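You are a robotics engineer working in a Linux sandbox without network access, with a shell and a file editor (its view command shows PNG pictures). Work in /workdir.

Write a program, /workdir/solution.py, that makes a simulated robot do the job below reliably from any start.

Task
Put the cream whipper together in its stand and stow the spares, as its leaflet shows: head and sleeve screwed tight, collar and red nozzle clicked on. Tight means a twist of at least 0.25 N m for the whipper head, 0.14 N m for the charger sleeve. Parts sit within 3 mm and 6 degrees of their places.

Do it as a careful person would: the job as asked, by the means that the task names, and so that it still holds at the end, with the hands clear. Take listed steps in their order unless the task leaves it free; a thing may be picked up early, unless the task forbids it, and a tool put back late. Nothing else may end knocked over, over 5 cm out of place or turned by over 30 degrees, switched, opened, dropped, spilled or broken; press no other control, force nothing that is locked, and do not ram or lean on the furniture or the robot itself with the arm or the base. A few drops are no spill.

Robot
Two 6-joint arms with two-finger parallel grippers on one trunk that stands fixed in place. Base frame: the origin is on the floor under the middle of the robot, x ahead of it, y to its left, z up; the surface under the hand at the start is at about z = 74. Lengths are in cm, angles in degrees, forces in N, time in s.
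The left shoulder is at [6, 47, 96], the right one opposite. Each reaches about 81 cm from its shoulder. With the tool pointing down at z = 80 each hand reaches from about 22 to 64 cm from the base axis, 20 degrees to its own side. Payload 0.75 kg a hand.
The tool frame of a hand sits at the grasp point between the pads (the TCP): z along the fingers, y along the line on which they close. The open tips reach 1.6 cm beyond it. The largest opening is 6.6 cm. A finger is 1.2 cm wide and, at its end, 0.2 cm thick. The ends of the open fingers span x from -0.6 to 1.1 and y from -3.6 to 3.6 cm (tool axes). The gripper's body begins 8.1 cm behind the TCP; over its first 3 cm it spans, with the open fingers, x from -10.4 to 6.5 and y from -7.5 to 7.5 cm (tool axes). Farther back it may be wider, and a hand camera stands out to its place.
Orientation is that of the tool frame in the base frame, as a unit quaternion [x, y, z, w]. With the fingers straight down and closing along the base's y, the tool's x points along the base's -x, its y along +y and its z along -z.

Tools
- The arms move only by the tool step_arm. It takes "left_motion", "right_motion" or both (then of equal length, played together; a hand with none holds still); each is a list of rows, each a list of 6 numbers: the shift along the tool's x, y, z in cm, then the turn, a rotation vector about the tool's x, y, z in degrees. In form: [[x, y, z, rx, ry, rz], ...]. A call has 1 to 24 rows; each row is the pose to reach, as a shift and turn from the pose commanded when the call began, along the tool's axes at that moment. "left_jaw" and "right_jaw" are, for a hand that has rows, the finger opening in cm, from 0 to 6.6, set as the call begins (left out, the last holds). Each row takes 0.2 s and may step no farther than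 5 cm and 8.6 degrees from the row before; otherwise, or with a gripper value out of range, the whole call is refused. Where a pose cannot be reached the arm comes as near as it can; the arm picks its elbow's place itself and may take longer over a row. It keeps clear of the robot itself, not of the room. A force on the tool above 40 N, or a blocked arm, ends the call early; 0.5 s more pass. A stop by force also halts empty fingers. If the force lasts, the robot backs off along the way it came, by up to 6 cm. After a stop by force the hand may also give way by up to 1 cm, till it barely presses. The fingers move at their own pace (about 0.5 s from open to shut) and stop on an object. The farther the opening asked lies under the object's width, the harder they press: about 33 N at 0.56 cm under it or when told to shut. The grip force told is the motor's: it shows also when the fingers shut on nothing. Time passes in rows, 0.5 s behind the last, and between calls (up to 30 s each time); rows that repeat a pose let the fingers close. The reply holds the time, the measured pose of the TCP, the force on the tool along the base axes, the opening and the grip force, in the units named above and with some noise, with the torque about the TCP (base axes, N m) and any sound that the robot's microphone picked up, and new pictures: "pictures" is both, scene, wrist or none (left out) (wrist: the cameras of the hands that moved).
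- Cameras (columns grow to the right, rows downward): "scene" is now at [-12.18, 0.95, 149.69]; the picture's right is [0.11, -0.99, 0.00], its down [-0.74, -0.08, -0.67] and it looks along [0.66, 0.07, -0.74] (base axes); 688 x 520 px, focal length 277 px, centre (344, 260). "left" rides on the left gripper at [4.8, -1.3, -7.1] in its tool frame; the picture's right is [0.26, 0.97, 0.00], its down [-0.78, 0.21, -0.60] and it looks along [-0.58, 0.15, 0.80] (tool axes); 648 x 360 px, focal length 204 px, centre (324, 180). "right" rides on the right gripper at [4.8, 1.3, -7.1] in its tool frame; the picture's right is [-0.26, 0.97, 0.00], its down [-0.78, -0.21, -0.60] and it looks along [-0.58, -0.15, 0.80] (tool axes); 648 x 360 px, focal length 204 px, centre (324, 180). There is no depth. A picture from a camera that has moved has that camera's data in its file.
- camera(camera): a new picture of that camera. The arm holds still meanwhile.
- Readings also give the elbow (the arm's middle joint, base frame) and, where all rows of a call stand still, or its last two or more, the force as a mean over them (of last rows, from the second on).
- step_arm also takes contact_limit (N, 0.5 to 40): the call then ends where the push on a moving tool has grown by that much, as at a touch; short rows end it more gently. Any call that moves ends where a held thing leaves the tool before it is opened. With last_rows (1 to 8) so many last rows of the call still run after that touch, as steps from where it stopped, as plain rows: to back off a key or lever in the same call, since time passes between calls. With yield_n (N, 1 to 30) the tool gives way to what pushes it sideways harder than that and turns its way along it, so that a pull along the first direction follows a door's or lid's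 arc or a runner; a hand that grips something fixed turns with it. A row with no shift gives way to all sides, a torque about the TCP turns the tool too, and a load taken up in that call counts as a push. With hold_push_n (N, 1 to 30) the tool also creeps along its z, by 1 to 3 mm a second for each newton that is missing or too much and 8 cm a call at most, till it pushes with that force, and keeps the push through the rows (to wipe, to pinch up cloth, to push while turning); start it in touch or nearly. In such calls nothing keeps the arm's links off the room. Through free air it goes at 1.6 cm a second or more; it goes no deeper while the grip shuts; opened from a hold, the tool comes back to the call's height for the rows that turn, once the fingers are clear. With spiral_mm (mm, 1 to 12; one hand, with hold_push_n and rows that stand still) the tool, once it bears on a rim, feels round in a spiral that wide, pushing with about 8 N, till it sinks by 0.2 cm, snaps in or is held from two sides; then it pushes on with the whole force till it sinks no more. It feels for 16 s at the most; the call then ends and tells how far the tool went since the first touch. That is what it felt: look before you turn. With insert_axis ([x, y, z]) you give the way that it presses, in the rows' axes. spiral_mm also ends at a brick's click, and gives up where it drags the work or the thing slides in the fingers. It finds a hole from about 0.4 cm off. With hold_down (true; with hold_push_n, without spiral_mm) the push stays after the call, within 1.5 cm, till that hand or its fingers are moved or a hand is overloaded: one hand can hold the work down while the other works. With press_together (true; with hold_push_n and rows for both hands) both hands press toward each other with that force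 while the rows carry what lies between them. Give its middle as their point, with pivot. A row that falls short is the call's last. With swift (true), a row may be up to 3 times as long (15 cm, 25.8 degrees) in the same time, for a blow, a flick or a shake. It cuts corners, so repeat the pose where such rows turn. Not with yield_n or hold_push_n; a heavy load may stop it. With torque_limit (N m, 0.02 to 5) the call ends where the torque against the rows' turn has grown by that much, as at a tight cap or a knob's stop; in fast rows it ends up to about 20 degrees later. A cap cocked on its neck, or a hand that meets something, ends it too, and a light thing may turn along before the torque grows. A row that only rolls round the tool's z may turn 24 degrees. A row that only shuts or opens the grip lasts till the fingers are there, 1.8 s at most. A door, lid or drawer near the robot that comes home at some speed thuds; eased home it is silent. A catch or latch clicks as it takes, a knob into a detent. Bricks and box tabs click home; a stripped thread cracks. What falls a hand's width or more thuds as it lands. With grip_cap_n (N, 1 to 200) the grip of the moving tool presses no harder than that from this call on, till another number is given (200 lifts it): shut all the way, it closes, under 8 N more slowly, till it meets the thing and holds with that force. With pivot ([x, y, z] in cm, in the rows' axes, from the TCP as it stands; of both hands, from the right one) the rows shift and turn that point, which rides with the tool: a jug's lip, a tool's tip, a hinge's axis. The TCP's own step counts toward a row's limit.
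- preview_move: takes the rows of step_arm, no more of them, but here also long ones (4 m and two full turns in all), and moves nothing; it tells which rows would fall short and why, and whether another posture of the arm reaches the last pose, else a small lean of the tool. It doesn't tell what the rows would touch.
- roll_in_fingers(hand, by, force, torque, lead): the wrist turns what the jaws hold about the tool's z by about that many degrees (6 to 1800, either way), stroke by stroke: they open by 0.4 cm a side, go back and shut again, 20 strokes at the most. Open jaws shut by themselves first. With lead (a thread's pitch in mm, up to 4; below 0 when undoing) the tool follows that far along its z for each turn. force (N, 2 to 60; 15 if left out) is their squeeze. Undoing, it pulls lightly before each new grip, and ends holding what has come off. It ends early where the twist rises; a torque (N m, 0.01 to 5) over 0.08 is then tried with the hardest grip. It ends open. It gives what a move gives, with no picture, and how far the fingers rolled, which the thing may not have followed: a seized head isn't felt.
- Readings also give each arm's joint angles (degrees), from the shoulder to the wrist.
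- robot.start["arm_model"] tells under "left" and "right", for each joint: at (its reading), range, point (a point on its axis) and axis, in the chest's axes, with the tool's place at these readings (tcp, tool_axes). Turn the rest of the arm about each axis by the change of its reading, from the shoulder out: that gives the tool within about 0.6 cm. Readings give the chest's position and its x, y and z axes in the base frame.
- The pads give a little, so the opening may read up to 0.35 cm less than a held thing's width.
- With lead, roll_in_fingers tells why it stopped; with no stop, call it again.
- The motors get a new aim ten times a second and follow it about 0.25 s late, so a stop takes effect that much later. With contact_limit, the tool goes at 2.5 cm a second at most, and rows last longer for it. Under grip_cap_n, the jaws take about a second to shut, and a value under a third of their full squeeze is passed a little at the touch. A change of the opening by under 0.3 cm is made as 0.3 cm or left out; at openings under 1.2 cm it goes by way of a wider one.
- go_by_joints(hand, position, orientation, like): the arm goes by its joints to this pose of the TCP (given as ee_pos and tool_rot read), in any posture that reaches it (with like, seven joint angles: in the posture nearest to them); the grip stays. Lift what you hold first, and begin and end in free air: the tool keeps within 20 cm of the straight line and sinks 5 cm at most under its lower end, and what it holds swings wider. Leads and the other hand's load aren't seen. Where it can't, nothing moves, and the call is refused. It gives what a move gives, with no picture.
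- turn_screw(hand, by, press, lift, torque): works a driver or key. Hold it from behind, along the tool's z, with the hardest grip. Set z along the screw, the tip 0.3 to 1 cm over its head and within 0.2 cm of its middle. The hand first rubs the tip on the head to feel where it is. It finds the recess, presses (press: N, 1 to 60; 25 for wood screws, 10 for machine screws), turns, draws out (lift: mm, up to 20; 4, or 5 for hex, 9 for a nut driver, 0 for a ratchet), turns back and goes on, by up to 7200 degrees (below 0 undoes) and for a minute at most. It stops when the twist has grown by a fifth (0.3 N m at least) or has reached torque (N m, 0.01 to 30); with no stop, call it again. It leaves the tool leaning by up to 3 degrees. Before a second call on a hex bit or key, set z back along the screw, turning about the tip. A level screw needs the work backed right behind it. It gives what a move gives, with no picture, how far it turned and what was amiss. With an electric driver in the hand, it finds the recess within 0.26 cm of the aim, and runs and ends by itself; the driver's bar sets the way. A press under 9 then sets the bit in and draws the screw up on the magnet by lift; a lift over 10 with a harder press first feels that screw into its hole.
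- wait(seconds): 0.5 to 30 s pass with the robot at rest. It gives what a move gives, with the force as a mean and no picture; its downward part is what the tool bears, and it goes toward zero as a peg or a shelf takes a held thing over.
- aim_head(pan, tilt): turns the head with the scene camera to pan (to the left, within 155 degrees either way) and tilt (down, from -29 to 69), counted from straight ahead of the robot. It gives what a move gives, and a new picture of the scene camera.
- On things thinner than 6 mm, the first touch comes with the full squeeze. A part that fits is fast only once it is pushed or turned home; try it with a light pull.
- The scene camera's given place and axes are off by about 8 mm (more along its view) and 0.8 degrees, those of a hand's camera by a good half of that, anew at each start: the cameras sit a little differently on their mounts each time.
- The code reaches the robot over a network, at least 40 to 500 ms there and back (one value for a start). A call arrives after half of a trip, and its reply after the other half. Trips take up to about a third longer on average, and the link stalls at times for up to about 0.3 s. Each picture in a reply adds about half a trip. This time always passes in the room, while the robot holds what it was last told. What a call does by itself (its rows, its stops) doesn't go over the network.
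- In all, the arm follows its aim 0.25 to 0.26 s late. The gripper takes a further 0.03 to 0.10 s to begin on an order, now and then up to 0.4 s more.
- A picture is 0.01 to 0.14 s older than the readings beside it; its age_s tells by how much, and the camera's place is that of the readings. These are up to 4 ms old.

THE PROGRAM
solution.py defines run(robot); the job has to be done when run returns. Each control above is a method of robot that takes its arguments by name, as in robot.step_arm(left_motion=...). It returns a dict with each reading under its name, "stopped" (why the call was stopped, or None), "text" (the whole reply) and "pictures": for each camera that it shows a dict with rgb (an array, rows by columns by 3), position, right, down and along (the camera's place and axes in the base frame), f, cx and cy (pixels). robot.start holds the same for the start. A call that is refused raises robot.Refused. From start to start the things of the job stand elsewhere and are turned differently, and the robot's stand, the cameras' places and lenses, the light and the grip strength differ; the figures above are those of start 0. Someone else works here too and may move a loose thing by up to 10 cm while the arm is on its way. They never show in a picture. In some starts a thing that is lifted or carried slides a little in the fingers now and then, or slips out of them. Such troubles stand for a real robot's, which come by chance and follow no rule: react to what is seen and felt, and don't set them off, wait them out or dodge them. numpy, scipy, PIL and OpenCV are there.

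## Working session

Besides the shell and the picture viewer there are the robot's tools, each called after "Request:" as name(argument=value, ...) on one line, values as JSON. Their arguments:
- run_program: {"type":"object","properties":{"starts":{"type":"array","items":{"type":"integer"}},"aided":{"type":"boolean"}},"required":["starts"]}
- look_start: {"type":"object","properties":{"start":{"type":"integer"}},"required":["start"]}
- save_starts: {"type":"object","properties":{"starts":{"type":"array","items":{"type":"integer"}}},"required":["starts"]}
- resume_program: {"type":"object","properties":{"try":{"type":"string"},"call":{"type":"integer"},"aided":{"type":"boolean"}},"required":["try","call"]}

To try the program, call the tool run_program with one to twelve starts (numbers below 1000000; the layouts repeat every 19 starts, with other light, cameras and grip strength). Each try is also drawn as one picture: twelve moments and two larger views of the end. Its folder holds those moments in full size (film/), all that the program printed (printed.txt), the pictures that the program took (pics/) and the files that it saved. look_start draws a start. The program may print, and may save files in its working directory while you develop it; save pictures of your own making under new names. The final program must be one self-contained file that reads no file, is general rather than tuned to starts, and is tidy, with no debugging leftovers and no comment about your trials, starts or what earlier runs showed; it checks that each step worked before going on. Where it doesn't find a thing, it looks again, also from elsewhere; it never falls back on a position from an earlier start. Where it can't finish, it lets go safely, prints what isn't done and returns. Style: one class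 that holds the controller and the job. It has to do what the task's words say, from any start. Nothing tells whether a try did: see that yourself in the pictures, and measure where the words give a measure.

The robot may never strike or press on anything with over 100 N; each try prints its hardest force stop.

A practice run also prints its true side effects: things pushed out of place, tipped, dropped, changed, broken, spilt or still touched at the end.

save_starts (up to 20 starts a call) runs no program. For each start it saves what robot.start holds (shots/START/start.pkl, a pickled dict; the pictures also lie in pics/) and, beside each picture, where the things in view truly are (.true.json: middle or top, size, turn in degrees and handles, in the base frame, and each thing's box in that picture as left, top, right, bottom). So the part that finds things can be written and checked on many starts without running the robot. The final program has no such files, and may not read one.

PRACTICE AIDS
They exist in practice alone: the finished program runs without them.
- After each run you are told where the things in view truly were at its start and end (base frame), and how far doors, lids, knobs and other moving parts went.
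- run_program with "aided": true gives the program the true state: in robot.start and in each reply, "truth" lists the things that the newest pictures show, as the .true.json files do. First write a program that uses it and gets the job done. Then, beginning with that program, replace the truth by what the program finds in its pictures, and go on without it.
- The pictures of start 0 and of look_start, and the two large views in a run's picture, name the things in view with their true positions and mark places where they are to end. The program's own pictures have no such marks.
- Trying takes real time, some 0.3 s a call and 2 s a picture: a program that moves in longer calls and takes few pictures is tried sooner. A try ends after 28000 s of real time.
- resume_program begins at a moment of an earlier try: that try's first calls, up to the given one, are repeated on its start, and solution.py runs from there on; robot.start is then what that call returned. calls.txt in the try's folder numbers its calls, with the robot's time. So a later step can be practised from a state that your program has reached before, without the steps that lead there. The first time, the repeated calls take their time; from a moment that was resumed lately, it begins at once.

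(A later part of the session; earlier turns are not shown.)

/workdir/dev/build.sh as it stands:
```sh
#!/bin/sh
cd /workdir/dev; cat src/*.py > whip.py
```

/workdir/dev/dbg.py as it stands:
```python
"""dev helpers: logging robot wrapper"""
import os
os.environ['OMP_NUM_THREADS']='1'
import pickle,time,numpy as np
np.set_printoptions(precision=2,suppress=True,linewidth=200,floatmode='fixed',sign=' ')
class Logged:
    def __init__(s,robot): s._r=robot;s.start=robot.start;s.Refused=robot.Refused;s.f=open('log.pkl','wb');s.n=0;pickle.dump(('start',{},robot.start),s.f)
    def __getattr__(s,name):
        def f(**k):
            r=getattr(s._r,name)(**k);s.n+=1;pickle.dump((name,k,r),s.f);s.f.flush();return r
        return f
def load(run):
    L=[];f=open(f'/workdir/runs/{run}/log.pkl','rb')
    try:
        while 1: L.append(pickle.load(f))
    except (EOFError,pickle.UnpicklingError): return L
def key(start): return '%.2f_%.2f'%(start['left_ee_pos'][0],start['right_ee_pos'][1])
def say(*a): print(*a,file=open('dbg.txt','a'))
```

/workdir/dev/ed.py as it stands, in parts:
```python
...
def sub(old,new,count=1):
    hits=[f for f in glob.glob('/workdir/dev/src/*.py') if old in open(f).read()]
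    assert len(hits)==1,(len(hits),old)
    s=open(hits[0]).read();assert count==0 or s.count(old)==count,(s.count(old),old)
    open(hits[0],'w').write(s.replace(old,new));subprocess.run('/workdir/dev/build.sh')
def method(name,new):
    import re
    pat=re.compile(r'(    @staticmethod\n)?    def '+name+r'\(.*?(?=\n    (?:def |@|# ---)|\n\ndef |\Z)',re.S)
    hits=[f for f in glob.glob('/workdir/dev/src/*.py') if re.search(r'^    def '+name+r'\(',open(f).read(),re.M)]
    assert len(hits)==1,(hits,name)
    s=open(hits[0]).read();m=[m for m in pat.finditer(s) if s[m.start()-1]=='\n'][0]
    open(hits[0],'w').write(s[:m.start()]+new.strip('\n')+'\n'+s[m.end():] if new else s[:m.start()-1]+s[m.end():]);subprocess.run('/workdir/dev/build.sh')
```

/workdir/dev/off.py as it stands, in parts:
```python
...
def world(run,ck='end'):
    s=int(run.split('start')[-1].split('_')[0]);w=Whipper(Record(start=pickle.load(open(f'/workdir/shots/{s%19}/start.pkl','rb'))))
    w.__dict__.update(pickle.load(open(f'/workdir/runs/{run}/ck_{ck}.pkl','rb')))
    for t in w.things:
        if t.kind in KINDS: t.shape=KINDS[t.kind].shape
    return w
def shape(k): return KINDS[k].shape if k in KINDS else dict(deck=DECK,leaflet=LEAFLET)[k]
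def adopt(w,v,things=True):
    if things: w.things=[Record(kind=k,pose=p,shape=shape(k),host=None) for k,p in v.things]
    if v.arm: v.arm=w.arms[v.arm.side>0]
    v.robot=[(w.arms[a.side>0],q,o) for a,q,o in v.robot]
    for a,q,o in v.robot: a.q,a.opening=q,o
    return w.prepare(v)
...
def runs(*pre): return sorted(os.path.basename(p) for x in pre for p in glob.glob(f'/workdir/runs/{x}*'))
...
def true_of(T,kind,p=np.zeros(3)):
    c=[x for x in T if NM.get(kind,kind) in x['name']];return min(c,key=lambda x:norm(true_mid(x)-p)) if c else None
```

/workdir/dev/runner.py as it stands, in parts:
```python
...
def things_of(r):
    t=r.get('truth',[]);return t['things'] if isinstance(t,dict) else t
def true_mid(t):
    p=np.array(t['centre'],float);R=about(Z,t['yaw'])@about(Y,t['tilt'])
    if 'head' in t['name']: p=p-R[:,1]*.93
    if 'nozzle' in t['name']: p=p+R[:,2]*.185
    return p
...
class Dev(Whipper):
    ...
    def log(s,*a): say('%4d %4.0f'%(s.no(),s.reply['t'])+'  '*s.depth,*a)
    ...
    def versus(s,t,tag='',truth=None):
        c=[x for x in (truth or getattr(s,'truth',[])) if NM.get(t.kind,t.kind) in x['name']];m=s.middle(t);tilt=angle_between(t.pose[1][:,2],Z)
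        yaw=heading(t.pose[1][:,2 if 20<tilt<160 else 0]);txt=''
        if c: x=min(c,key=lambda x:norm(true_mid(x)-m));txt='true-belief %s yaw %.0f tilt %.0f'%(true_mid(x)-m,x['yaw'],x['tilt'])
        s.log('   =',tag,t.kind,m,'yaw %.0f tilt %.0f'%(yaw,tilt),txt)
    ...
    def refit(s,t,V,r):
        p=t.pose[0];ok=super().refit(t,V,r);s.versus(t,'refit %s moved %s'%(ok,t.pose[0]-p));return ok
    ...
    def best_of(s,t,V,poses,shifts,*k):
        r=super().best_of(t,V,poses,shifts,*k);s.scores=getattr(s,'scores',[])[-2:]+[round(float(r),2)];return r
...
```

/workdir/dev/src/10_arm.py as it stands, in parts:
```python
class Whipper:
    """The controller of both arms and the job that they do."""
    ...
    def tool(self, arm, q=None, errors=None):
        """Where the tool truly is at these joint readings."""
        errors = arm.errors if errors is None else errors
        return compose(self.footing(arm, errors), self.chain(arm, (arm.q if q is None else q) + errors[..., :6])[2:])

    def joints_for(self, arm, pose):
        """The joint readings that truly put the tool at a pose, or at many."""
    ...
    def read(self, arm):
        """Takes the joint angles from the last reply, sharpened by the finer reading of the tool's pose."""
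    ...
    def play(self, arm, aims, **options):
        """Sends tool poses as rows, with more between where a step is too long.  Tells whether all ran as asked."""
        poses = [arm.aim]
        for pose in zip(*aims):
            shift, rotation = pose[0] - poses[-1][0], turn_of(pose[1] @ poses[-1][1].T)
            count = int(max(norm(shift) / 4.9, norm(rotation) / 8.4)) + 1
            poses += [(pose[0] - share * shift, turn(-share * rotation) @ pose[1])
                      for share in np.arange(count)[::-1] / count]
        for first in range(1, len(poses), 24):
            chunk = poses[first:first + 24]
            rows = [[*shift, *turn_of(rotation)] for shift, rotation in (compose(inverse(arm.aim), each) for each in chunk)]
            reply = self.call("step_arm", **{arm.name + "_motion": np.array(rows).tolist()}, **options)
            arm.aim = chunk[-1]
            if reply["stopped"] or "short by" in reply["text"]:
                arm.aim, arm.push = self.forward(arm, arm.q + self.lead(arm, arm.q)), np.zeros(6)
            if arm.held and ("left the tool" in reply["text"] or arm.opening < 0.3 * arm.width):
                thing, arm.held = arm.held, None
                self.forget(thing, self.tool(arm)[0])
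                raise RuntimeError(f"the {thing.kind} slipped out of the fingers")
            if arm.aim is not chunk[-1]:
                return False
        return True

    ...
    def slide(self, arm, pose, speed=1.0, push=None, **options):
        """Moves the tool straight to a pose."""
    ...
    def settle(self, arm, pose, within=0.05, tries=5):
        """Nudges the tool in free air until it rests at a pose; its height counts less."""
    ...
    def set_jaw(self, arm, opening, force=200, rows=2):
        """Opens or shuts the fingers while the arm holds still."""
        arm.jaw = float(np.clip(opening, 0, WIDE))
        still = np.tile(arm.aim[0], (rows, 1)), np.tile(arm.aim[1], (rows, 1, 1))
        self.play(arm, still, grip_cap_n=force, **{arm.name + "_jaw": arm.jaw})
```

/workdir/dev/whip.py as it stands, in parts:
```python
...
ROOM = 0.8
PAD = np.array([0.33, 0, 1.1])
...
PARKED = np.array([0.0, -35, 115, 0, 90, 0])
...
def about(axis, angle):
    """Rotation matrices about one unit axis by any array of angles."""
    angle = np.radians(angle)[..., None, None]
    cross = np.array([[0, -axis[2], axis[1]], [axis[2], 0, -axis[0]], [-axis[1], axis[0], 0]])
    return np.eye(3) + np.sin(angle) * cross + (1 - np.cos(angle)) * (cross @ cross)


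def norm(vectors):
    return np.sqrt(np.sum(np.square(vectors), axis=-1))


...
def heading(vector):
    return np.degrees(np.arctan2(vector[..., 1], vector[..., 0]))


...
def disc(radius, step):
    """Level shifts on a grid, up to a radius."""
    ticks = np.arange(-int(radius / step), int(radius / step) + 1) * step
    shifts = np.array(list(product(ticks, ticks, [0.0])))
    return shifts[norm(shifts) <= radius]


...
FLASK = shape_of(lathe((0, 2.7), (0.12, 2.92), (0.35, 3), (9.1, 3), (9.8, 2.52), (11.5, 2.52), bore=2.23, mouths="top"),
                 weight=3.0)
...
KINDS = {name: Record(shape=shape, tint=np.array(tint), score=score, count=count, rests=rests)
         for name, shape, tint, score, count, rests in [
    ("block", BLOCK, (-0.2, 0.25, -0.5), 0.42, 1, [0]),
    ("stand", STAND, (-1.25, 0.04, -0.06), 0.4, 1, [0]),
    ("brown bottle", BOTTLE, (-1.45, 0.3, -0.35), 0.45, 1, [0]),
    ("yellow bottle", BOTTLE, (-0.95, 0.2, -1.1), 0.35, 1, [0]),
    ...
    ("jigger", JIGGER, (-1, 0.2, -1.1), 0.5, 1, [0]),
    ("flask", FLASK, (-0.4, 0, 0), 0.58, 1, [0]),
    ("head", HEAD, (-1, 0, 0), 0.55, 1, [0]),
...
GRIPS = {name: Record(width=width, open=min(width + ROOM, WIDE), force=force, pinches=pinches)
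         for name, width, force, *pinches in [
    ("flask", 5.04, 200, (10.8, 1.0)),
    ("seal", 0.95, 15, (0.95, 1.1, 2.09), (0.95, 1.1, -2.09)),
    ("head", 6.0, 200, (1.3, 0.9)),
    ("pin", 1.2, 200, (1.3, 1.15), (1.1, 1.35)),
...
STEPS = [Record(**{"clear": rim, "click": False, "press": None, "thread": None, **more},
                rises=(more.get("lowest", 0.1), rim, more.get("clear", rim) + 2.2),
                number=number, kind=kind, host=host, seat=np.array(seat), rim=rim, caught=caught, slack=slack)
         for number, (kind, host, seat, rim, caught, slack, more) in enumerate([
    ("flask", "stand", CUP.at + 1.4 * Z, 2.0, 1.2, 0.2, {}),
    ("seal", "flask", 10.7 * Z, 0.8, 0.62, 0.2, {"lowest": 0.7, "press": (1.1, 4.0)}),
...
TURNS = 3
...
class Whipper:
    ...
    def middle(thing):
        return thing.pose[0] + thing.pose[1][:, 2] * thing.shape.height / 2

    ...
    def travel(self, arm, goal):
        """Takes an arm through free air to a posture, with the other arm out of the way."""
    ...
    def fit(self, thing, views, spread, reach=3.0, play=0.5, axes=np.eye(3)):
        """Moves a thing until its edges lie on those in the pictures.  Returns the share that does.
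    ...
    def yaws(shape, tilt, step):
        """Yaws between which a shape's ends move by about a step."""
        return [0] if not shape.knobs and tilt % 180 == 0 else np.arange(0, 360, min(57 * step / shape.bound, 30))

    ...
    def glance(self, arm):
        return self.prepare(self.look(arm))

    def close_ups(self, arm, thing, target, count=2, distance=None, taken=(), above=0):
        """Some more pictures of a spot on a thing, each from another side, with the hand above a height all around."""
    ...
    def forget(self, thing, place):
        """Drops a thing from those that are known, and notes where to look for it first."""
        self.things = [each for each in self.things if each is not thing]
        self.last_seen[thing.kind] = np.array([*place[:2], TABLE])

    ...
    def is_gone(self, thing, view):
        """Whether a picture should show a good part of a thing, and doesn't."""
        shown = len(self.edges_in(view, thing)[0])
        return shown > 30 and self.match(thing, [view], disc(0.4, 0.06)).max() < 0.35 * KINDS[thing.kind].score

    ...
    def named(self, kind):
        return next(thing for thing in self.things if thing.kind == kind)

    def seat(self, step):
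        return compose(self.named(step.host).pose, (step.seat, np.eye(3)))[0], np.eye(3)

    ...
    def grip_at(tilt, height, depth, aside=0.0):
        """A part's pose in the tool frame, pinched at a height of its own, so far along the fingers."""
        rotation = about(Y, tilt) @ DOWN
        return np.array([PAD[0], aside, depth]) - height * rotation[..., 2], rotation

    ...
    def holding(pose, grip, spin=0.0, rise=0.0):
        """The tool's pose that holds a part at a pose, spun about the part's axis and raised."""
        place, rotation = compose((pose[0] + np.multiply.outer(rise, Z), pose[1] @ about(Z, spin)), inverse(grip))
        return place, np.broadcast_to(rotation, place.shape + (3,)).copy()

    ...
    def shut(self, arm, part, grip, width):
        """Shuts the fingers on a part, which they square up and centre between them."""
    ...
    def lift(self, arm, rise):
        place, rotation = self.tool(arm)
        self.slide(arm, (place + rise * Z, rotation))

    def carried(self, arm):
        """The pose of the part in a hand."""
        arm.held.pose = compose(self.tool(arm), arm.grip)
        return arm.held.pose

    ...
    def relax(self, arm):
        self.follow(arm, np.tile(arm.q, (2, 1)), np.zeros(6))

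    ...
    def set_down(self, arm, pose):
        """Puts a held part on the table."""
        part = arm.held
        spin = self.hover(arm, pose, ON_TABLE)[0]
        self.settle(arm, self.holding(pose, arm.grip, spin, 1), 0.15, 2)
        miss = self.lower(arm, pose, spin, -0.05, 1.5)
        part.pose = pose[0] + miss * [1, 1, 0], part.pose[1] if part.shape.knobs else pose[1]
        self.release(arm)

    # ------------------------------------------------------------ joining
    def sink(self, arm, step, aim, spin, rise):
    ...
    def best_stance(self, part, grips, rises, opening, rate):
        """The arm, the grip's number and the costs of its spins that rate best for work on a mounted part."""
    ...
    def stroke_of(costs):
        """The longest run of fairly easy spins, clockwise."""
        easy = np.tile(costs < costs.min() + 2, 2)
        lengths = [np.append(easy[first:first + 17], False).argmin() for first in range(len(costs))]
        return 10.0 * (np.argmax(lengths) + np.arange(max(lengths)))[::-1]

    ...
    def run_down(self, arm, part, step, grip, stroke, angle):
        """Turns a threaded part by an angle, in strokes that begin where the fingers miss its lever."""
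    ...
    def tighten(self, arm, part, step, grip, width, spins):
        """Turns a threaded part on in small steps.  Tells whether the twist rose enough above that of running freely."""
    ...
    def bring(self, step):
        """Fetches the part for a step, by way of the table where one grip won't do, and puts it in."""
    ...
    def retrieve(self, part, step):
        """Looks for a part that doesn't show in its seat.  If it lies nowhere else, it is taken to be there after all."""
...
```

```bash
cd /workdir && tail -n +251 dev/src/50_hands*; cat dev/runner.py; cat dev/ed.py; cat dev/lg
```

```text
        grips = self.grip_at(tilts, height, 1.55)
        grips = grips[0] + np.outer(0.45 * np.sign(tilts), X), grips[1]
        again = 3 * sum(np.cos(np.radians(SPINS - spin)) ** 2 for spin in part.presses)
        arm, k, costs = self.best_stance(part, grips, (0.4, 2), opening,
                                         lambda k, costs: (costs + again).min() + abs(tilts[k]) / 40)
        grip, spin = (grips[0][k], grips[1][k]), SPINS[(costs + again).argmin()]
        part.presses.append(spin)
        arm.point = grip[0] + height * grip[1][:, 2]
        self.travel(arm, self.joints_for(arm, self.holding(pose, grip, spin, 2.5)))
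        self.set_jaw(arm, opening, rows=4)
        self.settle(arm, self.holding(pose, grip, spin, 1.1), 0.08)
        for force in (2, 8, 14, 20, 27):
            if self.snaps == snaps:
                self.slide(arm, self.holding(pose, grip, spin), 0.15, np.r_[-force * Z, 0, 0, 0])
        sunk = compose(self.tool(arm), grip)[0][2] - pose[0][2] < 0.35
        self.relax(arm)
        self.lift(arm, 2.5)
        return self.snaps > snaps if step.click else sunk and len(part.presses) > 1

    @staticmethod
    def stroke_of(costs):
        """The longest run of fairly easy spins, clockwise."""
        easy = np.tile(costs < costs.min() + 2, 2)
        lengths = [np.append(easy[first:first + 17], False).argmin() for first in range(len(costs))]
        return 10.0 * (np.argmax(lengths) + np.arange(max(lengths)))[::-1]

    def turning(self, arm, part, step, grip, width, spins, press):
        """Takes a new hold of a threaded part, pushes it down and turns it.  Yields the twist at each further spin."""
        seat, thread = self.seat(step), step.thread
        pose = seat[0] + Z * thread.pitch * max(TURNS - part.turned / 360, 0), seat[1]
        part.pose = pose[0], about(Z, heading(part.pose[1][:, 0]))
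        now = compose(self.tool(arm), grip)
        back = np.linspace(spins[0] + 90 - (spins[0] + 90 - heading(now[1][:, 0])) % 360, spins[0], 20)
        rises = np.r_[now[0][2] - pose[0][2], np.full(20, thread.lift)]
        self.follow(arm, self.pace(arm, self.joints_for(arm, self.holding(pose, grip, np.r_[back[0], back], rises)), 2))
        self.settle(arm, self.holding(pose, grip, spins[0]), *((0.06, 5) if press > 20 else (0.15, 2)))
        self.shut(arm, part, grip, width)
        for start, end in zip(spins, spins[1:]):
            level = np.r_[pose[0][:2], max(self.carried(arm)[0][2], pose[0][2] - 0.6)], pose[1]
            path, push = self.joints_for(arm, self.holding(level, grip, np.linspace(start, end, 9))), np.r_[-press * Z, 0, 0, 0]
            if not self.follow(arm, np.vstack([path[[0] * 4 * any(push != arm.push)], self.pace(arm, path, 2)]), push):
                press -= 3
            part.turned += start - end
            self.carried(arm)
            yield end, self.twist(arm, pose[0])

    def twist(self, arm, axis):
        """The torque on a hand about an upright axis."""
        lever = (self.tool(arm)[0] - axis) / 100
        return self.reply[arm.name + "_ft_torque"][2] + np.cross(lever, self.reply[arm.name + "_force"])[2]

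    def run_down(self, arm, part, step, grip, stroke, angle):
        """Turns a threaded part by an angle, in strokes that begin where the fingers miss its lever."""
        usual, goal = GRIPS[part.kind], part.turned + angle
        fingers = self.hand_balls(usual.open)[:, :3]
        while part.turned < goal - 1:
            places, rotations = self.holding((part.pose[0], np.eye(3)), grip, stroke[:-1])
            gaps = self.distance_to(part, places[:, None] + fingers @ np.swapaxes(rotations, 1, 2), True).min(1)
            first = stroke[np.minimum(gaps, 0.45).argmax()]
            length = min(first - stroke[-1], goal - part.turned)
            spins = np.linspace(first, first - length, 2 + int(length / 45))
            twists = list(self.turning(arm, part, step, grip, usual.width, spins, 15))
            if part.turned < 360 * TURNS:
                part.running += twists
            self.release(arm, 0)

    def tighten(self, arm, part, step, grip, width, spins):
        """Turns a threaded part on in small steps.  Tells whether the twist rose enough above that of running freely."""
        wanted, gains, tight = step.thread.twist, [0.0], False
        for spin, twist in self.turning(arm, part, step, grip, width, spins, step.thread.press):
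            nearest = sorted(part.running, key=lambda each: abs(each[0] - spin))[:9]
            gains.append(twist - np.median([running for _, running in nearest]))
            tight = gains[-1] > wanted + 0.07 and gains[-2] > wanted or np.median(gains[-9:]) > wanted and len(gains) > 9
            if tight:
                break
        self.release(arm, 0)
        return tight

    def screw(self, part, step):
        """Runs a part down its thread and tightens it.  The push on it keeps the flask from turning in its cup.

        The head needs more push than a pinch can give.  So at last the fingers take it across its inlet and outlet
        and stand on its top.  It ends with the outlet toward the robot."""
        usual, thread, tilts = GRIPS[part.kind], step.thread, np.arange(-60, 61, 10.0)
        self.forget(part, part.pose[0])
        try:
            arm, k, costs = self.best_stance(part, self.grip_at(tilts, *usual.pinches[0]), (0.3, thread.lift + 0.5), None,
                                             lambda k, costs: costs.min() + abs(tilts[k]) / 40
                                             + 20 / (len(self.stroke_of(costs)) + 0.1))
        finally:
            self.things.append(part)
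        grip, stroke = self.grip_at(tilts[k], *usual.pinches[0]), self.stroke_of(costs)
        self.set_jaw(arm, usual.open)
        self.travel(arm, self.joints_for(arm, self.holding((part.pose[0], np.eye(3)), grip, stroke[0], 3.5)))
        for _ in range(8):
            angle, first, hold = max(360 * TURNS - 40 - part.turned, 0), stroke[0], (grip, usual.width)
            if thread.across:
                yaw, first = min(((spin + side, spin) for spin in stroke[:max(len(stroke) - 6, 1)] for side in (90, -90)),
                                 key=lambda each: abs((each[0] + 150) % 360 - 180))
                angle += 70 + (heading(part.pose[1][:, 0]) - angle - 70 - yaw) % 360
                hold = self.grip_at(tilts[k], thread.across[0] + abs(tilts[k]) / 130, 1.6), thread.across[1]
            self.run_down(arm, part, step, grip, stroke, angle)
            if self.tighten(arm, part, step, *hold, np.arange(first, stroke[-1] - 1, -5)):
                part.pose = self.seat(step)[0], about(Z, heading(part.pose[1][:, 0]))
                self.lift(arm, 3.5)
                return True
            self.set_jaw(arm, usual.open)
        return False

    # ------------------------------------------------------------ the job
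    def size_up(self, part, step):
        """Plans for a part from pictures that are taken close to it by the hand that is to fetch it."""
        views = self.inspect(self.nearest_arm(part.pose[0]), part)
        way = self.plan(part, step)
        if np.isfinite(way.cost) and way.arm is not views[0].arm:
            views = self.close_ups(way.arm, part, self.middle(part))
            if not self.refit(part, views, 0.8):
                raise RuntimeError(f"the {part.kind} has moved")
        way.views = views
        return way

    def bring(self, step):
        """Fetches the part for a step, by way of the table where one grip won't do, and puts it in."""
        for _ in range(8):
            self.keep_track()
            parts = [part for part in self.loose() if part.kind == step.kind] or [self.search(step.kind)]
            part = parts[0] if len(parts) == 1 else min(parts, key=lambda each: self.plan(each, step).cost)
            way = self.size_up(part, step)
            if np.isinf(way.cost):
                way = self.size_up(self.hindrance(part), None)
            if np.isinf(way.cost):
                break
            views = None if way.stopover else self.inspect_seat(way.arm, step)
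            if self.keep_track():
                continue
            self.pick(way)
            if way.stopover:
                self.set_down(way.arm, way.stopover)
                continue
            part.fast = self.insert(way.arm, step, views) or not (step.press or step.thread)
            part.host, part.pose = self.named(step.host), (self.seat(step)[0], about(Z, heading(part.pose[1][:, 0])))
            part.turned, part.running, part.presses = 0.0, [], []
            self.mounted[step.number] = part
            return self.release(way.arm)
        raise RuntimeError(f"no hand gets the {step.kind} to its place")

    def is_home(self, part, step):
        """Whether pictures from close by show a part in its seat."""
        arm = max(self.arms, key=lambda each: np.abs(each.q - PARKED).max())
        views = self.close_ups(arm, part, part.pose[0] + 0.75 * part.shape.height * Z)
        score = self.match(part, views, np.vstack([disc(0.7, 0.07) + rise * Z for rise in np.arange(-0.3, 0.7, 0.1)])).max()
        return score > 0.45 * KINDS[part.kind].score

    def do(self, step):
        if step.number not in self.mounted:
            self.bring(step)
        part = self.mounted[step.number]
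        if not self.is_home(part, step):
            self.retrieve(part, step)
        for _ in range(4):
            part.fast = part.fast or (self.screw if step.thread else self.press)(part, step)
        if not part.fast:
            raise RuntimeError(f"the {part.kind} doesn't become fast")

    def retrieve(self, part, step):
        """Looks for a part that doesn't show in its seat.  If it lies nowhere else, it is taken to be there after all."""
        self.forget(part, part.pose[0])
        try:
            self.search(part.kind)
        except LookupError:
            self.things.append(part)
        else:
            del self.mounted[step.number]
            raise RuntimeError(f"the {part.kind} didn't stay in its place")

    def recover(self):
        """Gets both hands empty and clear after something went wrong."""
        for arm in self.arms:
            if arm.held and not arm.held.host:
                self.lift(arm, 4)
                stops = [(self.stances(arm, arm.held, pose, arm.grip, (0.3, 3)).min() + shaky + rank / 3, pose)
                         for rank, spot in enumerate(self.free_spots(arm.held))
                         for pose, shaky in self.stopovers(arm.held, spot)]
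                self.set_down(arm, min(stops, key=lambda stop: stop[0])[1])
            elif self.clearance(arm, arm.q)[0] < 2:
                arm.width = 0
                self.release(arm, 4)

    def persist(self, action, *arguments):
        """Tries something again and again, from a safe state each time."""
        for attempt in range(7):
            try:
                if attempt:
                    self.recover()
                return action(*arguments)
            except RuntimeError as trouble:
                print(f"Trouble: {trouble}.")
        raise LookupError("no attempt succeeds")

    def withdraw(self):
        self.recover()
        for arm in sorted(self.arms, key=lambda each: -np.abs(each.q - PARKED).max()):
            self.park(arm)

    def work(self):
        """Does the leaflet's steps in their order, and takes the hands away whatever comes of it."""
        steps = list(STEPS)
        try:
            self.persist(self.take_stock)
            while steps:
                self.persist(self.do, steps[0])
                steps.pop(0)
        except LookupError as reason:
            print(f"Stopping, because {reason}. Not done: {', '.join(f'{step.kind} on {step.host}' for step in steps)}.")
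        finally:
            with suppress(LookupError):
                self.persist(self.withdraw)


def run(robot):
    Whipper(robot).work()
"""dev harness: logs, checkpoints, truth comparison"""
from dbg import *
from whip import *
import whip,json,traceback,resource
NM={'brown bottle':'cacao','yellow bottle':'banana','blue bottle':'curacao','clear bottle':'rum','charger':'cream charger'}
def number(): return int(os.getcwd().split('start')[-1].split('_')[0])
def things_of(r):
    t=r.get('truth',[]);return t['things'] if isinstance(t,dict) else t
def true_mid(t):
    p=np.array(t['centre'],float);R=about(Z,t['yaw'])@about(Y,t['tilt'])
    if 'head' in t['name']: p=p-R[:,1]*.93
    if 'nozzle' in t['name']: p=p+R[:,2]*.185
    return p
def brief(x):
    if isinstance(x,Record): return getattr(x,'kind',None) or getattr(x,'name',None) or ('cost %.1f %s tilt %d spin %d stop %s'%(x.cost,x.arm.name,round(turn_of(x.grip[1]@DOWN)[1]),x.spin,x.stopover and (x.stopover[0],x.stopover[1][:,2])) if hasattr(x,'stopover') else 'rec')
    if isinstance(x,(bool,np.bool_,str,int,type(None))): return str(x)
    if isinstance(x,float): return '%.2f'%x
    if isinstance(x,np.ndarray) and x.size<7: return str(x)
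    return '.'
class Dev(Whipper):
    depth=0;base=0;npic=0
    def no(s): return s.base+s.robot.n
    def log(s,*a): say('%4d %4.0f'%(s.no(),s.reply['t'])+'  '*s.depth,*a)
    def call(s,c,**k):
        r=super().call(c,**k)
        extra=[l[:200] for l in r['text'].split('\n') if not l.startswith(('t:','left_','right_','chest','head pan')) and 'joints allow' not in l and 'stops so far' not in l]
        if c=='step_arm' and (extra or r['stopped']): s.log('   !!',r['stopped'] or '',*extra)
        return r
    def look(s,arm=None):
        v=super().look(arm);v.truth=s.truth=things_of(s.robot.last);v.no=s.no()
        v.things=[(t.kind,t.pose) for t in s.things];v.held=[(a.held.kind,a.grip,compose(s.tool(a),a.grip)) for a in s.arms if a.held];v.why=[f.name for f in traceback.extract_stack() if f.name not in('f',)][-6:-1]
        pickle.dump(v,open('views.pkl','ab'))
        for a in s.arms:
            if a.held: s.versus(Record(kind=a.held.kind,shape=a.held.shape,pose=compose(s.tool(a),a.grip)),'held')
        return v
    def versus(s,t,tag='',truth=None):
        c=[x for x in (truth or getattr(s,'truth',[])) if NM.get(t.kind,t.kind) in x['name']];m=s.middle(t);tilt=angle_between(t.pose[1][:,2],Z)
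        yaw=heading(t.pose[1][:,2 if 20<tilt<160 else 0]);txt=''
        if c: x=min(c,key=lambda x:norm(true_mid(x)-m));txt='true-belief %s yaw %.0f tilt %.0f'%(true_mid(x)-m,x['yaw'],x['tilt'])
        s.log('   =',tag,t.kind,m,'yaw %.0f tilt %.0f'%(yaw,tilt),txt)
    def peek(s,*things,cam='scene'):
        if 'truth' in s.robot.start:
            T=things_of(s.robot.camera(camera=cam))
            for t in things: s.versus(t,'PEEK',T)
    def save(s,name):
        pickle.dump({k:v for k,v in s.__dict__.items() if k not in('robot','reply')}|dict(base=s.no()),open('ck_%s.pkl'%name,'wb'));s.log('CHECKPOINT',name,'cpu %.0f'%time.process_time(),'mem %d'%(resource.getrusage(0).ru_maxrss/1e3))
    def take_stock(s):
        if s.base: return
        s.alltruth=[];super().take_stock()
        T=[t for v in views('.') for t in v.truth]+things_of(s.robot.start)
        for t in s.things[1:]: s.versus(t,'%.2f'%getattr(t,'score',0),T)
    def do(s,step):
        if step.number<getattr(s,'at_step',0): return
        if step.number>OPT.get('last',99): raise SystemExit
        s.at_step=step.number
        if not os.path.exists('ck_%d.pkl'%step.number): s.save(step.number)
        try: super().do(step)
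        except RuntimeError as e: s.log('TROUBLE',e);raise
        s.peek(s.mounted[step.number],s.named(step.host))
    def refit(s,t,V,r):
        p=t.pose[0];ok=super().refit(t,V,r);s.versus(t,'refit %s moved %s'%(ok,t.pose[0]-p));return ok
    def inspect(s,a,t):
        V=super().inspect(a,t);s.versus(t,'inspected');return V
    def best_of(s,t,V,poses,shifts,*k):
        r=super().best_of(t,V,poses,shifts,*k);s.scores=getattr(s,'scores',[])[-2:]+[round(float(r),2)];return r
    def has_slid(s,a,v):
        g=a.grip;r=super().has_slid(a,v);s.log('   slid?',a.held.kind,s.scores,r and (a.grip[0]-g[0],turn_of(a.grip[1]@g[1].T)));return r
    def match(s,t,V,sh):
        r=super().match(t,V,sh);s.last_match=(r.max(),sh[r.argmax()]);return r
    def is_home(s,p,st):
        r=super().is_home(p,st);s.log('   home %.2f of %.2f'%(s.last_match[0],KINDS[p.kind].score),s.last_match[1]);return r
    def mouth_signs(s,p,V):
        r=super().mouth_signs(p,V);s.log('   mouth',np.round(r,2));return r
    def twist(s,a,x):
        v=super().twist(a,x);s.tw=getattr(s,'tw',[])+['%.0f'%(100*v)];return v
    def release(s,a,*k):
        if getattr(s,'tw',0): s.log('   z %.2f'%s.carried(a)[0][2],'jaw',a.opening,'twists',*s.tw);s.tw=[]
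        return super().release(a,*k)
def traced(name):
    g=getattr(Dev,name)
    def f(s,*a,**k):
        quiet=name in('lower','shut','is_gone','plan','has_slid')
        if not quiet: s.log(name,*map(brief,a))
        s.depth+=1
        try: r=g(s,*a,**k)
        finally: s.depth-=1
        if name in('lower','shut'): s.log(name,*map(brief,a),'->',brief(r),'F',s.reply[a[0].name+'_force'],'jaw',a[0].opening)
        elif name in('plan','is_home','tighten','press') or quiet and r: s.log(name,*map(brief,a),'->',brief(r))
        return r
    setattr(Dev,name,f)
for n in 'pick insert press screw set_down search recover lower shut is_gone plan inspect_seat has_slid is_home tighten run_down retrieve hindrance'.split():
    if hasattr(Dev,n): traced(n)
def views(run):
    L=[];f=open((run if run=='.' else f'/workdir/runs/{run}')+'/views.pkl','rb')
    try:
        while 1: L.append(pickle.load(f))
    except (EOFError,pickle.UnpicklingError): return L
class Light:
    def __init__(s,robot): s._r=robot;s.start=robot.start;s.Refused=robot.Refused;s.f=open('log.pkl','wb');s.n=0;pickle.dump(('start',{},robot.start),s.f)
    def __getattr__(s,name):
        def f(**k):
            r=s.last=getattr(s._r,name)(**k);s.n+=1;pickle.dump((name,k,{a:b for a,b in r.items() if a!='pictures'}),s.f);s.f.flush();return r
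        return f
OPT={}
def main(robot,cls=Dev,**opt):
    OPT.update(opt);w=cls(Light(robot))
    if robot.start['t']>1:
        run,name=opt['resume'][number()];w.__dict__.update(pickle.load(open(f'/workdir/runs/{run}/ck_{name}.pkl','rb')));w.depth=0
        for t in w.things:
            if t.kind in KINDS: t.shape=KINDS[t.kind].shape
    try: w.work()
    except SystemExit: pass
    except Exception: say(traceback.format_exc())
    w.save('end')
import glob,subprocess
def sub(old,new,count=1):
    hits=[f for f in glob.glob('/workdir/dev/src/*.py') if old in open(f).read()]
    assert len(hits)==1,(len(hits),old)
    s=open(hits[0]).read();assert count==0 or s.count(old)==count,(s.count(old),old)
    open(hits[0],'w').write(s.replace(old,new));subprocess.run('/workdir/dev/build.sh')
def method(name,new):
    import re
    pat=re.compile(r'(    @staticmethod\n)?    def '+name+r'\(.*?(?=\n    (?:def |@|# ---)|\n\ndef |\Z)',re.S)
    hits=[f for f in glob.glob('/workdir/dev/src/*.py') if re.search(r'^    def '+name+r'\(',open(f).read(),re.M)]
    assert len(hits)==1,(hits,name)
    s=open(hits[0]).read();m=[m for m in pat.finditer(s) if s[m.start()-1]=='\n'][0]
    open(hits[0],'w').write(s[:m.start()]+new.strip('\n')+'\n'+s[m.end():] if new else s[:m.start()-1]+s[m.end():]);subprocess.run('/workdir/dev/build.sh')
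#!/bin/sh
# lg run from-call to-call [grep -v]
awk -v a=$2 -v b=$3 '($1+0>=a && $1+0<=b)' /workdir/runs/$1/dbg.txt | sed 's/  */ /g; s/true-belief/t-b/; s/\[ /[/g' | grep -v "${4:-CHECKP}" | cut -c1-210
```

```bash
cd /workdir && ls runs | tail -8; dev/lg 038_start82 280 345; cat dev/tr.py; cat dev/off.py; cat dev/plot.py
```

```text
037_start66
037_start69
038_start51
038_start53
038_start67
038_start74
038_start82
038_start85
 281 716 shut left head . 6.00 -> None F [2.8, -2.7, -0.1] jaw 5.92
 282 718 z 85.73 jaw 5.92 twists 31
 284 722 tighten left head head . 5.11 .
 289 733 shut left head . 5.11 -> None F [3.3, -2.4, 0.1] jaw 4.97
 293 739 z 85.35 jaw 4.93 twists 31 31 52 48
 295 742 tighten left head head . 5.11 . -> True
 297 745 = PEEK head [42.63 12.47 88.36] yaw 15 tilt 0 t-b [0.31 -0.24 -0.16] yaw 21 tilt 0
 297 745 = PEEK flask [42.63 12.47 81.31] yaw -10 tilt 0 t-b [0.27 -0.17 -0.21] yaw -2 tilt 0
 303 764 = inspected pin [37.08 -26.26 74.77] yaw 0 tilt 0 t-b [0.22 -0.14 0.03] yaw -51 tilt 0
 303 764 plan pin pin -> cost 6.5 right tilt -30 spin 20 stop None
 303 764 inspect_seat right pin
 307 782 = refit True moved [-0.04 -0.05 0.03] head [42.58 12.42 88.23] yaw 21 tilt 0 t-b [0.35 -0.19 -0.03] yaw 21 tilt 0
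 307 782 pick cost 6.5 right tilt -30 spin 20 stop None
 311 791 is_gone pin rec -> True
 311 791 TROUBLE the pin has moved
 311 791 recover
 325 828 TROUBLE the pin isn't where it was
 325 828 recover
 328 835 search pin
 342 873 = inspected pin [35.58 -31.52 74.71] yaw 180 tilt 180 t-b [0.32 -0.08 0.19] yaw 20 tilt 180
"""tr RUN KIND a b: true track of a thing"""
from off import *
L=load(sys.argv[1]);last=None
for n in range(int(sys.argv[3]),min(len(L),int(sys.argv[4]))):
    c,k,r=L[n];t=true_of(things_of(r),sys.argv[2],np.array(last[0]) if last else np.zeros(3));s=t and (t['centre'],t['yaw'],t['tilt'])
    h='right' if 'right_motion' in k else 'left'
    if c=='step_arm' and (len(sys.argv)>5 or s and s!=last): print(n,h,[len(b) for a,b in k.items() if 'motion' in a],r.get('t'),r.get(h+'_ee_pos'),r.get(h+'_force'),r.get(h+'_opening'),s)
    if c=='step_arm': last=s or last
"""offline replay helpers"""
from runner import *
from lab import upright,dots,label
from plot import *
import glob,sys
def world(run,ck='end'):
    s=int(run.split('start')[-1].split('_')[0]);w=Whipper(Record(start=pickle.load(open(f'/workdir/shots/{s%19}/start.pkl','rb'))))
    w.__dict__.update(pickle.load(open(f'/workdir/runs/{run}/ck_{ck}.pkl','rb')))
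    for t in w.things:
        if t.kind in KINDS: t.shape=KINDS[t.kind].shape
    return w
def shape(k): return KINDS[k].shape if k in KINDS else dict(deck=DECK,leaflet=LEAFLET)[k]
def adopt(w,v,things=True):
    if things: w.things=[Record(kind=k,pose=p,shape=shape(k),host=None) for k,p in v.things]
    if v.arm: v.arm=w.arms[v.arm.side>0]
    v.robot=[(w.arms[a.side>0],q,o) for a,q,o in v.robot]
    for a,q,o in v.robot: a.q,a.opening=q,o
    return w.prepare(v)
def show(w,t,v,size=240,half=None,c=None,r=.7,g=.7):
    n=upright(v,w.middle(t) if c is None else c,half or t.shape.bound*1.3,size);n.im=gam(n.im,g)
    if r: dots(n,w.edges_in(v,t)[0],r=r)
    return n.im
def gam(im,g=.65): return np.clip(255*(im/255.)**g,0,255).astype(np.uint8)
def runs(*pre): return sorted(os.path.basename(p) for x in pre for p in glob.glob(f'/workdir/runs/{x}*'))
def stock(run):
    """the survey of a run, with calibrated poses"""
    w=world(run,0 if os.path.exists(f'/workdir/runs/{run}/ck_0.pkl') else 'end');K=w.things;A=views(run);V=[adopt(w,v,False) for v in A[:21]]
    for v in V[:20]: v.pose=w.camera_pose(v)
    T={(t['name'],tuple(t['centre'])):t for v in V for t in v.truth};w.things=K[:1]
    return w,V,list(T.values()),K
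def true_of(T,kind,p=np.zeros(3)):
    c=[x for x in T if NM.get(kind,kind) in x['name']];return min(c,key=lambda x:norm(true_mid(x)-p)) if c else None
import numpy as np,cv2
C=[(0,0,220),(0,150,0),(220,0,0),(0,140,220),(200,0,200),(150,150,0),(0,0,0),(120,120,120)]
def panel(series,title='',W=620,H=300,dots=False,eq=False):
    S=[(np.arange(len(s)),np.array(s,float)) if not isinstance(s,tuple) else (np.array(s[0],float),np.array(s[1],float)) for s in series]
    x0,x1=min(np.nanmin(s[0]) for s in S),max(np.nanmax(s[0]) for s in S);y0,y1=min(np.nanmin(s[1]) for s in S),max(np.nanmax(s[1]) for s in S)
    x1+=1e-9;y1+=1e-9
    if eq:
        k=max((x1-x0)/(W-70),(y1-y0)/(H-50));x1=x0+k*(W-70);y1=y0+k*(H-50)
    im=np.full((H,W,3),255,np.uint8)
    f=lambda x,y:(int(55+(x-x0)/(x1-x0)*(W-70)),int(H-25-(y-y0)/(y1-y0)*(H-50)))
    def ticks(a,b):
        st=10**np.floor(np.log10((b-a)/3));st*=1 if (b-a)/st<9 else 2 if (b-a)/st<18 else 5
        return np.arange(np.ceil(a/st),np.floor(b/st)+1)*st
    for t in ticks(x0,x1): cv2.line(im,f(t,y0),f(t,y1),(225,)*3);cv2.putText(im,'%g'%t,(f(t,y0)[0]-10,H-8),0,.4,(0,0,0))
    for t in ticks(y0,y1): cv2.line(im,f(x0,t),f(x1,t),(225,)*3);cv2.putText(im,'%g'%round(t,6),(2,f(x0,t)[1]+4),0,.4,(0,0,0))
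    for i,s in enumerate(S):
        P=[f(*p) for p in zip(*s) if np.isfinite(p).all()]
        if not dots: cv2.polylines(im,[np.array(P)],False,C[i%8],1,cv2.LINE_AA)
        for p in P: cv2.circle(im,p,2 if len(P)<400 else 1,C[i%8],-1)
    cv2.putText(im,title,(60,15),0,.5,(0,0,0));return im
def grid(T,cols,out='/tmp/a.png'):
    H=max(t.shape[0] for t in T);W=max(t.shape[1] for t in T)
    T=[cv2.copyMakeBorder(t,0,H-t.shape[0],0,W-t.shape[1],0) for t in T]
    while len(T)%cols: T.append(T[0]*0)
    cv2.imwrite(out,np.vstack([np.hstack(T[i:i+cols]) for i in range(0,len(T),cols)]))
def topview(w,title='',k=4.0):
    im=np.full((int(62*k),int(112*k),3),255,np.uint8);f=lambda P:np.int32(np.stack([(54-P[...,1])*k,(80-P[...,0])*k],-1))
    for x in range(20,80,10): cv2.line(im,(0,int((80-x)*k)),(999,int((80-x)*k)),(230,)*3);cv2.putText(im,str(x),(0,int((80-x)*k)),0,.3,(0,0,0))
    for y in range(-50,51,10): cv2.line(im,(int((54-y)*k),0),(int((54-y)*k),999),(230,)*3)
    for t in w.things[1:]:
        for c in (t.pose[0]+t.shape.corners@t.pose[1].T).reshape(len(t.shape.solids),-1,3): cv2.polylines(im,[cv2.convexHull(f(c))],True,(150,150,150) if t.kind=='leaflet' else (0,0,0),1,cv2.LINE_AA)
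        if t.kind not in('leaflet','stand','block') and 'bottle' not in t.kind: cv2.putText(im,t.kind[:3],tuple((f(w.middle(t))+[6,0]).tolist()),0,.35,(0,0,200),1,cv2.LINE_AA)
    cv2.putText(im,str(title),(20,14),0,.5,(200,0,0));return im
```

```bash
cd /workdir && cat > /tmp/t.py <<'E'
from off import *
L=load('038_start82')
for n in range(302,313):
    c,k,r=L[n];t=true_of(things_of(r),'pin')
    print(n,c,[len(b) for a,b in k.items() if 'motion' in a],r.get('t'),r.get('right_ee_pos'),r.get('right_force'),t and (t['centre'],t['yaw'],t['tilt']), [l for l in r['text'].split('\n') if 'heard' in l])
w=world('038_start82',3)
arm=w.arms[1]
for n in range(303,311):
    c,k,r=L[n]
    if 'right_motion' not in k: continue
    m=n-1
    while 'right_ee_pos' not in L[m][2]: m-=1
    p=np.array(L[m][2]['right_ee_pos']);R=Rotation.from_quat(L[m][2]['right_tool_rot']).as_matrix()
    P=p+np.array(k['right_motion'])[:,:3]@R.T
    print(n,np.round(P[::2],1).tolist())
E
./py /tmp/t.py; cat runs/038_start82/printed.txt | tail -20
```

```text
302 step_arm [7] 764.0 [32.83, -26.26, 81.36] [2.7, 3.1, -2.5] ([37.3, -26.4, 74.8], -51.0, 0) []
303 camera [] None None None ([37.3, -26.4, 74.8], -51.0, 0) []
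304 step_arm [23] 774.9 [37.48, 7.82, 97.83] [-6.2, -9.9, -3.3] ([37.3, -26.4, 74.8], -51.0, 0) []
305 camera [] None None None None []
306 step_arm [24] 781.5 [44.0, 5.01, 95.47] [3.3, 2.2, -0.6] None []
307 camera [] None None None None []
308 step_arm [2] 784.0 [44.03, 4.99, 95.44] [7.8, 7.0, -0.2] None []
309 step_arm [24] 789.8 [38.24, -26.25, 79.52] [2.4, 2.6, 2.7] None []
310 step_arm [2] 791.2 [38.34, -26.19, 79.39] [6.7, 3.1, -2.3] None []
311 camera [] None None None ([35.9, -31.6, 74.9], 20.0, 180) []
312 step_arm [2] 793.4 [38.37, -26.18, 79.37] [6.8, 3.4, -2.6] ([35.9, -31.6, 74.9], 20.0, 180) []
304 [[33.8, -26.6, 83.5], [36.0, -25.6, 87.2], [38.0, -21.6, 89.2], [39.3, -17.4, 91.2], [40.0, -13.0, 93.3], [40.0, -8.2, 95.6], [39.3, -3.4, 98.2], [37.9, 1.5, 101.4], [36.2, 5.9, 103.8], [37.6, 7.5, 98.5], [37.9, 7.8, 97.4], [37.8, 7.8, 98.3]]
306 [[37.8, 7.7, 97.1], [38.4, 7.4, 96.3], [39.0, 7.0, 95.7], [39.5, 6.7, 95.2], [40.1, 6.5, 94.8], [40.7, 6.2, 94.6], [41.4, 5.9, 94.4], [42.0, 5.6, 94.4], [42.8, 5.3, 94.5], [43.6, 5.0, 94.8], [44.1, 4.8, 95.0], [43.7, 4.9, 95.1]]
308 [[44.0, 5.0, 95.5]]
309 [[44.2, 4.1, 95.7], [43.7, 1.9, 95.6], [43.3, -0.4, 95.5], [42.9, -3.0, 95.4], [42.4, -5.7, 95.5], [41.9, -8.5, 95.8], [41.8, -11.6, 92.8], [41.6, -14.9, 88.7], [40.9, -18.4, 85.2], [39.9, -21.9, 82.2], [38.7, -25.2, 79.8], [38.0, -26.9, 78.7]]
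310 [[38.4, -25.9, 79.8]]
Trouble: the pin has moved.
Trouble: the pin isn't where it was.
Trouble: the sleeve doesn't go into its place.
```

```bash
cd /workdir && cp -r dev/src dev/src_038 && cat > /tmp/e.py <<'E'
from ed import *
sub('''                thing, arm.held = arm.held, None
                self.forget(thing, self.tool(arm)[0])
''','''                thing, arm.held = arm.held, None
                if not thing.host:
                    self.forget(thing, self.tool(arm)[0])
''')
sub('("flask", 5.04, 200, (10.8, 1.0)),','("flask", 6.0, 200, (6.8, 0.9)),')
sub('("flask", FLASK, (-0.4, 0, 0), 0.58, 1, [0]),','("flask", FLASK, (-0.4, 0, 0), 0.58, 1, [0, 90]),')
method('pick','''
    @staticmethod
    def headroom(part, tool):
        """How far the tool has to rise from a pose for the fingertips to pass over a part."""
        top = part.pose[0][2] + max(part.shape.pieces[0].z * part.pose[1][2, 2])
        return max(top + 1.3 - (tool[0] + tool[1] @ PAD)[2], 3)

    def pick(self, way):
        """Takes a loose part, after a last look from right above it."""
        arm, part, grip, spin = way.arm, way.part, way.grip, way.spin
        arm.point, rise = PAD, self.headroom(part, self.holding(part.pose, grip, spin)) + 0.5
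        self.set_jaw(arm, GRIPS[part.kind].open)
        self.travel(arm, self.joints_for(arm, self.holding(part.pose, grip, spin, rise)))
        view = self.glance(arm)
        if self.is_gone(part, view) or not self.refit(part, [*way.views, view], 0.3):
            raise RuntimeError(f"the {part.kind} has moved")
        self.settle(arm, self.holding(part.pose, grip, spin, 3.2), 0.15, 2)
        goal = self.holding(part.pose, grip, spin)
        if not self.slide(arm, goal) or norm(self.tool(arm)[0] - goal[0]) > 0.9:
            raise RuntimeError(f"the fingers don't get around the {part.kind}")
        self.settle(arm, goal, 0.07, 3)
        self.shut(arm, part, grip, GRIPS[part.kind].width)
        self.lift(arm, 3.5)
''')
method('release','''
    def release(self, arm):
        """Takes the push off and opens the fingers a little."""
        self.relax(arm)
        arm.held = None
        self.set_jaw(arm, max(arm.width, arm.opening) + ROOM, rows=3)

    def leave(self, arm, part):
        self.release(arm)
        self.lift(arm, self.headroom(part, self.tool(arm)))
''')
sub('''part.pose[1] if part.shape.knobs else pose[1]
        self.release(arm)''','''part.pose[1] if part.shape.knobs else pose[1]
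        self.leave(arm, part)''')
sub('self.release(arm, 0)','self.release(arm)',2)
sub('return self.release(way.arm)','return self.leave(way.arm, part)')
sub('''                self.release(arm, 4)
''','''                self.release(arm)
                self.lift(arm, 4)
''')
method('screw','''
    def screw(self, part, step):
        """Runs a part down its thread and tightens it; the push on it keeps the flask from turning in its cup.

        The head needs more push than a pinch can give.  So it is first turned until its outlet is toward the robot.
        Once pictures show it so, the fingers take it across its inlet and outlet and stand on its top.
        Tells whether the part is tight."""
        usual, thread, tilts = GRIPS[part.kind], step.thread, np.arange(-60, 61, 10.0)
        self.forget(part, part.pose[0])
        try:
            arm, k, costs = self.best_stance(part, self.grip_at(tilts, *usual.pinches[0]), (0.3, thread.lift + 0.5), None,
                                             lambda k, costs: costs.min() + abs(tilts[k]) / 40
                                             + 20 / (len(self.stroke_of(costs)) + 0.1))
        finally:
            self.things.append(part)
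        grip, stroke = self.grip_at(tilts[k], *usual.pinches[0]), self.stroke_of(costs)
        angle, first, hold = 360 * TURNS - 40 - part.turned, stroke[0], (grip, usual.width)
        if thread.across:
            yaw, first = min(((spin + side, spin) for spin in stroke[:max(len(stroke) - 7, 1)] for side in (90, -90)),
                             key=lambda each: abs((each[0] + 150) % 360 - 180))
            least = angle + 70 if angle > -65 else -15
            angle = least + (heading(part.pose[1][:, 0]) - yaw - least) % 360
            hold = None
            if least < 0 and angle < 15:
                angle, first = 0, first + angle + 6
                hold = self.grip_at(tilts[k], thread.across[0] + abs(tilts[k]) / 130, 1.6), thread.across[1]
        self.set_jaw(arm, usual.open)
        self.travel(arm, self.joints_for(arm, self.holding((part.pose[0], np.eye(3)), grip, stroke[0], 3.5)))
        self.run_down(arm, part, step, grip, stroke, angle)
        tight = bool(hold) and self.tighten(arm, part, step, *hold, np.arange(first, min(stroke[-1], first - 30) - 1, -5))
        self.lift(arm, 3.5)
        return tight
''')
method('is_home','''
    def is_home(self, part, step):
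        """Whether pictures from close by show a part in its seat.  For the head, they also tell just how it sits."""
        arm, place = max(self.arms, key=lambda each: np.abs(each.q - PARKED).max()), self.seat(step)[0]
        views = self.close_ups(arm, part, place + 0.75 * part.shape.height * Z)
        poses = [(place, about(Z, yaw)) for yaw in self.yaws(part.shape, 0, 0.5)]
        shifts = np.vstack([disc(0.7, 0.07) + rise * Z for rise in np.arange(-0.3, 0.8, 0.1)])
        shown = self.best_of(part, views, poses, shifts, 0) > 0.45 * KINDS[part.kind].score
        if shown and part.shape.knobs:
            self.fit(part, views, [0.2, 0.2, 0.1, 0, 0, 5])
            part.host.pose = part.host.pose[0] + (part.pose[0] - place) * [1, 1, 0], part.host.pose[1]
        part.pose = self.seat(step)[0], part.pose[1]
        return shown
''')
method('do','''
    def do(self, step):
        if step.number not in self.mounted:
            self.bring(step)
        part = self.mounted[step.number]
        for _ in range(6):
            if not self.is_home(part, step):
                self.retrieve(part, step)
            if part.fast:
                return
            part.fast = (self.screw if step.thread else self.press)(part, step)
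        raise RuntimeError(f"the {part.kind} doesn't become fast")
''')
E
./py /tmp/e.py && python3 - <<'E'
s=open('/workdir/dev/runner.py').read()
s=s.replace("s.log('   z %.2f'%s.carried(a)[0][2],","s.log('   z %.2f'%(s.carried(a)[0][2] if a.held else 0),")
s=s.replace("""r=super().is_home(p,st);s.log('   home %.2f of %.2f'%(s.last_match[0],KINDS[p.kind].score),s.last_match[1]);return r""",
"""b=p.pose;r=super().is_home(p,st);s.log('   home %.2f of %.2f'%(s.scores[-1],KINDS[p.kind].score),s.last_best-s.seat(st)[0])
        if p.shape.knobs: s.versus(p,'moved %s yaw was %.0f'%(p.pose[0]-b[0],heading(b[1][:,0])))
        return r""")
s=s.replace("+[round(float(r),2)];return r","+[round(float(r),2)];s.last_best=t.pose[0];return r")
open('/workdir/dev/runner.py','w').write(s)
E
cat > /tmp/t.py <<'E'
from off import *
import time
# offline check of the new is_home on the head with stored views
for run in runs('037','038'):
    if not os.path.exists(f'/workdir/runs/{run}/ck_3.pkl'): continue
    w=world(run,3);A=views(run)
    for why in ('is_home','inspect_seat'):
        V=[v for v in A if why in v.why and any(k=='head' and p[0][2]>80 for k,p in v.things)][:2]
        V=[adopt(w,v) for v in V]
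        if not V: continue
        part=w.named('head');part.host=w.named('flask');w.close_ups=lambda *a,**k:V
        b=part.pose;t=time.time();r=Whipper.is_home(w,part,STEPS[2]);T=true_of(V[-1].truth,'head')
        print(run,why,r,'%.1fs'%(time.time()-t),part.pose[0]-b[0],'yaw %.0f -> %.0f true %.0f'%(heading(b[1][:,0]),heading(part.pose[1][:,0]),T['yaw']),true_mid(T)-w.middle(part))
E
./py /tmp/t.py
```

```text
037_start56 is_home True 1.8s [-0.02  0.05  0.00] yaw -30 -> -30 true -30 [-0.32 -0.05  0.42]
037_start56 inspect_seat True 1.7s [-0.11  0.03  0.18] yaw 13 -> 17 true 17 [-0.20 -0.02 -0.18]
037_start62 is_home True 1.6s [ 0.04 -0.02  0.00] yaw -80 -> -79 true -79 [-0.07 -0.13  0.50]
037_start62 inspect_seat True 1.6s [-0.06 -0.02  0.10] yaw 22 -> 26 true 26 [-0.05 -0.09 -0.10]
037_start63 is_home True 1.6s [ 0.00  0.02  0.00] yaw -30 -> -30 true -30 [ 0.37 -0.24  0.52]
037_start63 inspect_seat True 1.6s [-0.03 -0.13  0.08] yaw -12 -> -8 true -8 [ 0.34 -0.21 -0.08]
037_start66 is_home True 1.7s [ 0.01 -0.02  0.00] yaw 160 -> 160 true 160 [ 0.30  0.13  0.39]
037_start66 inspect_seat True 1.6s [-0.15 -0.04  0.21] yaw 23 -> 30 true 30 [ 0.31 -0.03 -0.21]
037_start69 is_home True 1.6s [ 0.08 -0.07  0.00] yaw 20 -> 20 true 20 [ 0.16 -0.13  0.37]
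037_start69 inspect_seat True 1.7s [-0.01  0.00  0.23] yaw 20 -> 29 true 29 [ 0.27 -0.15 -0.23]
038_start53 is_home True 1.6s [ 0.07  0.01  0.00] yaw -80 -> -77 true -77 [ 0.16 -0.53  0.45]
038_start53 inspect_seat True 1.6s [-0.03 -0.12  0.15] yaw 43 -> 45 true 45 [ 0.22 -0.54 -0.15]
038_start74 is_home True 1.6s [ 0.09 -0.04  0.00] yaw 130 -> 131 true 130 [ 0.20 -0.01  0.52]
038_start74 inspect_seat True 1.6s [-0.07  0.01  0.08] yaw -7 -> -5 true -5 [ 0.17 -0.19 -0.08]
038_start82 is_home True 1.7s [ 0.01  0.17  0.00] yaw -30 -> -30 true -30 [ 0.30 -0.25  0.44]
038_start82 inspect_seat True 1.7s [-0.05 -0.05  0.16] yaw 15 -> 21 true 21 [ 0.35 -0.19 -0.16]
038_start85 is_home True 1.7s [-0.02 -0.08  0.00] yaw 160 -> 160 true 160 [ 0.28  0.06  0.49]
038_start85 inspect_seat True 1.8s [ 0.12 -0.16  0.11] yaw 21 -> 22 true 22 [ 0.27 -0.10 -0.11]
```

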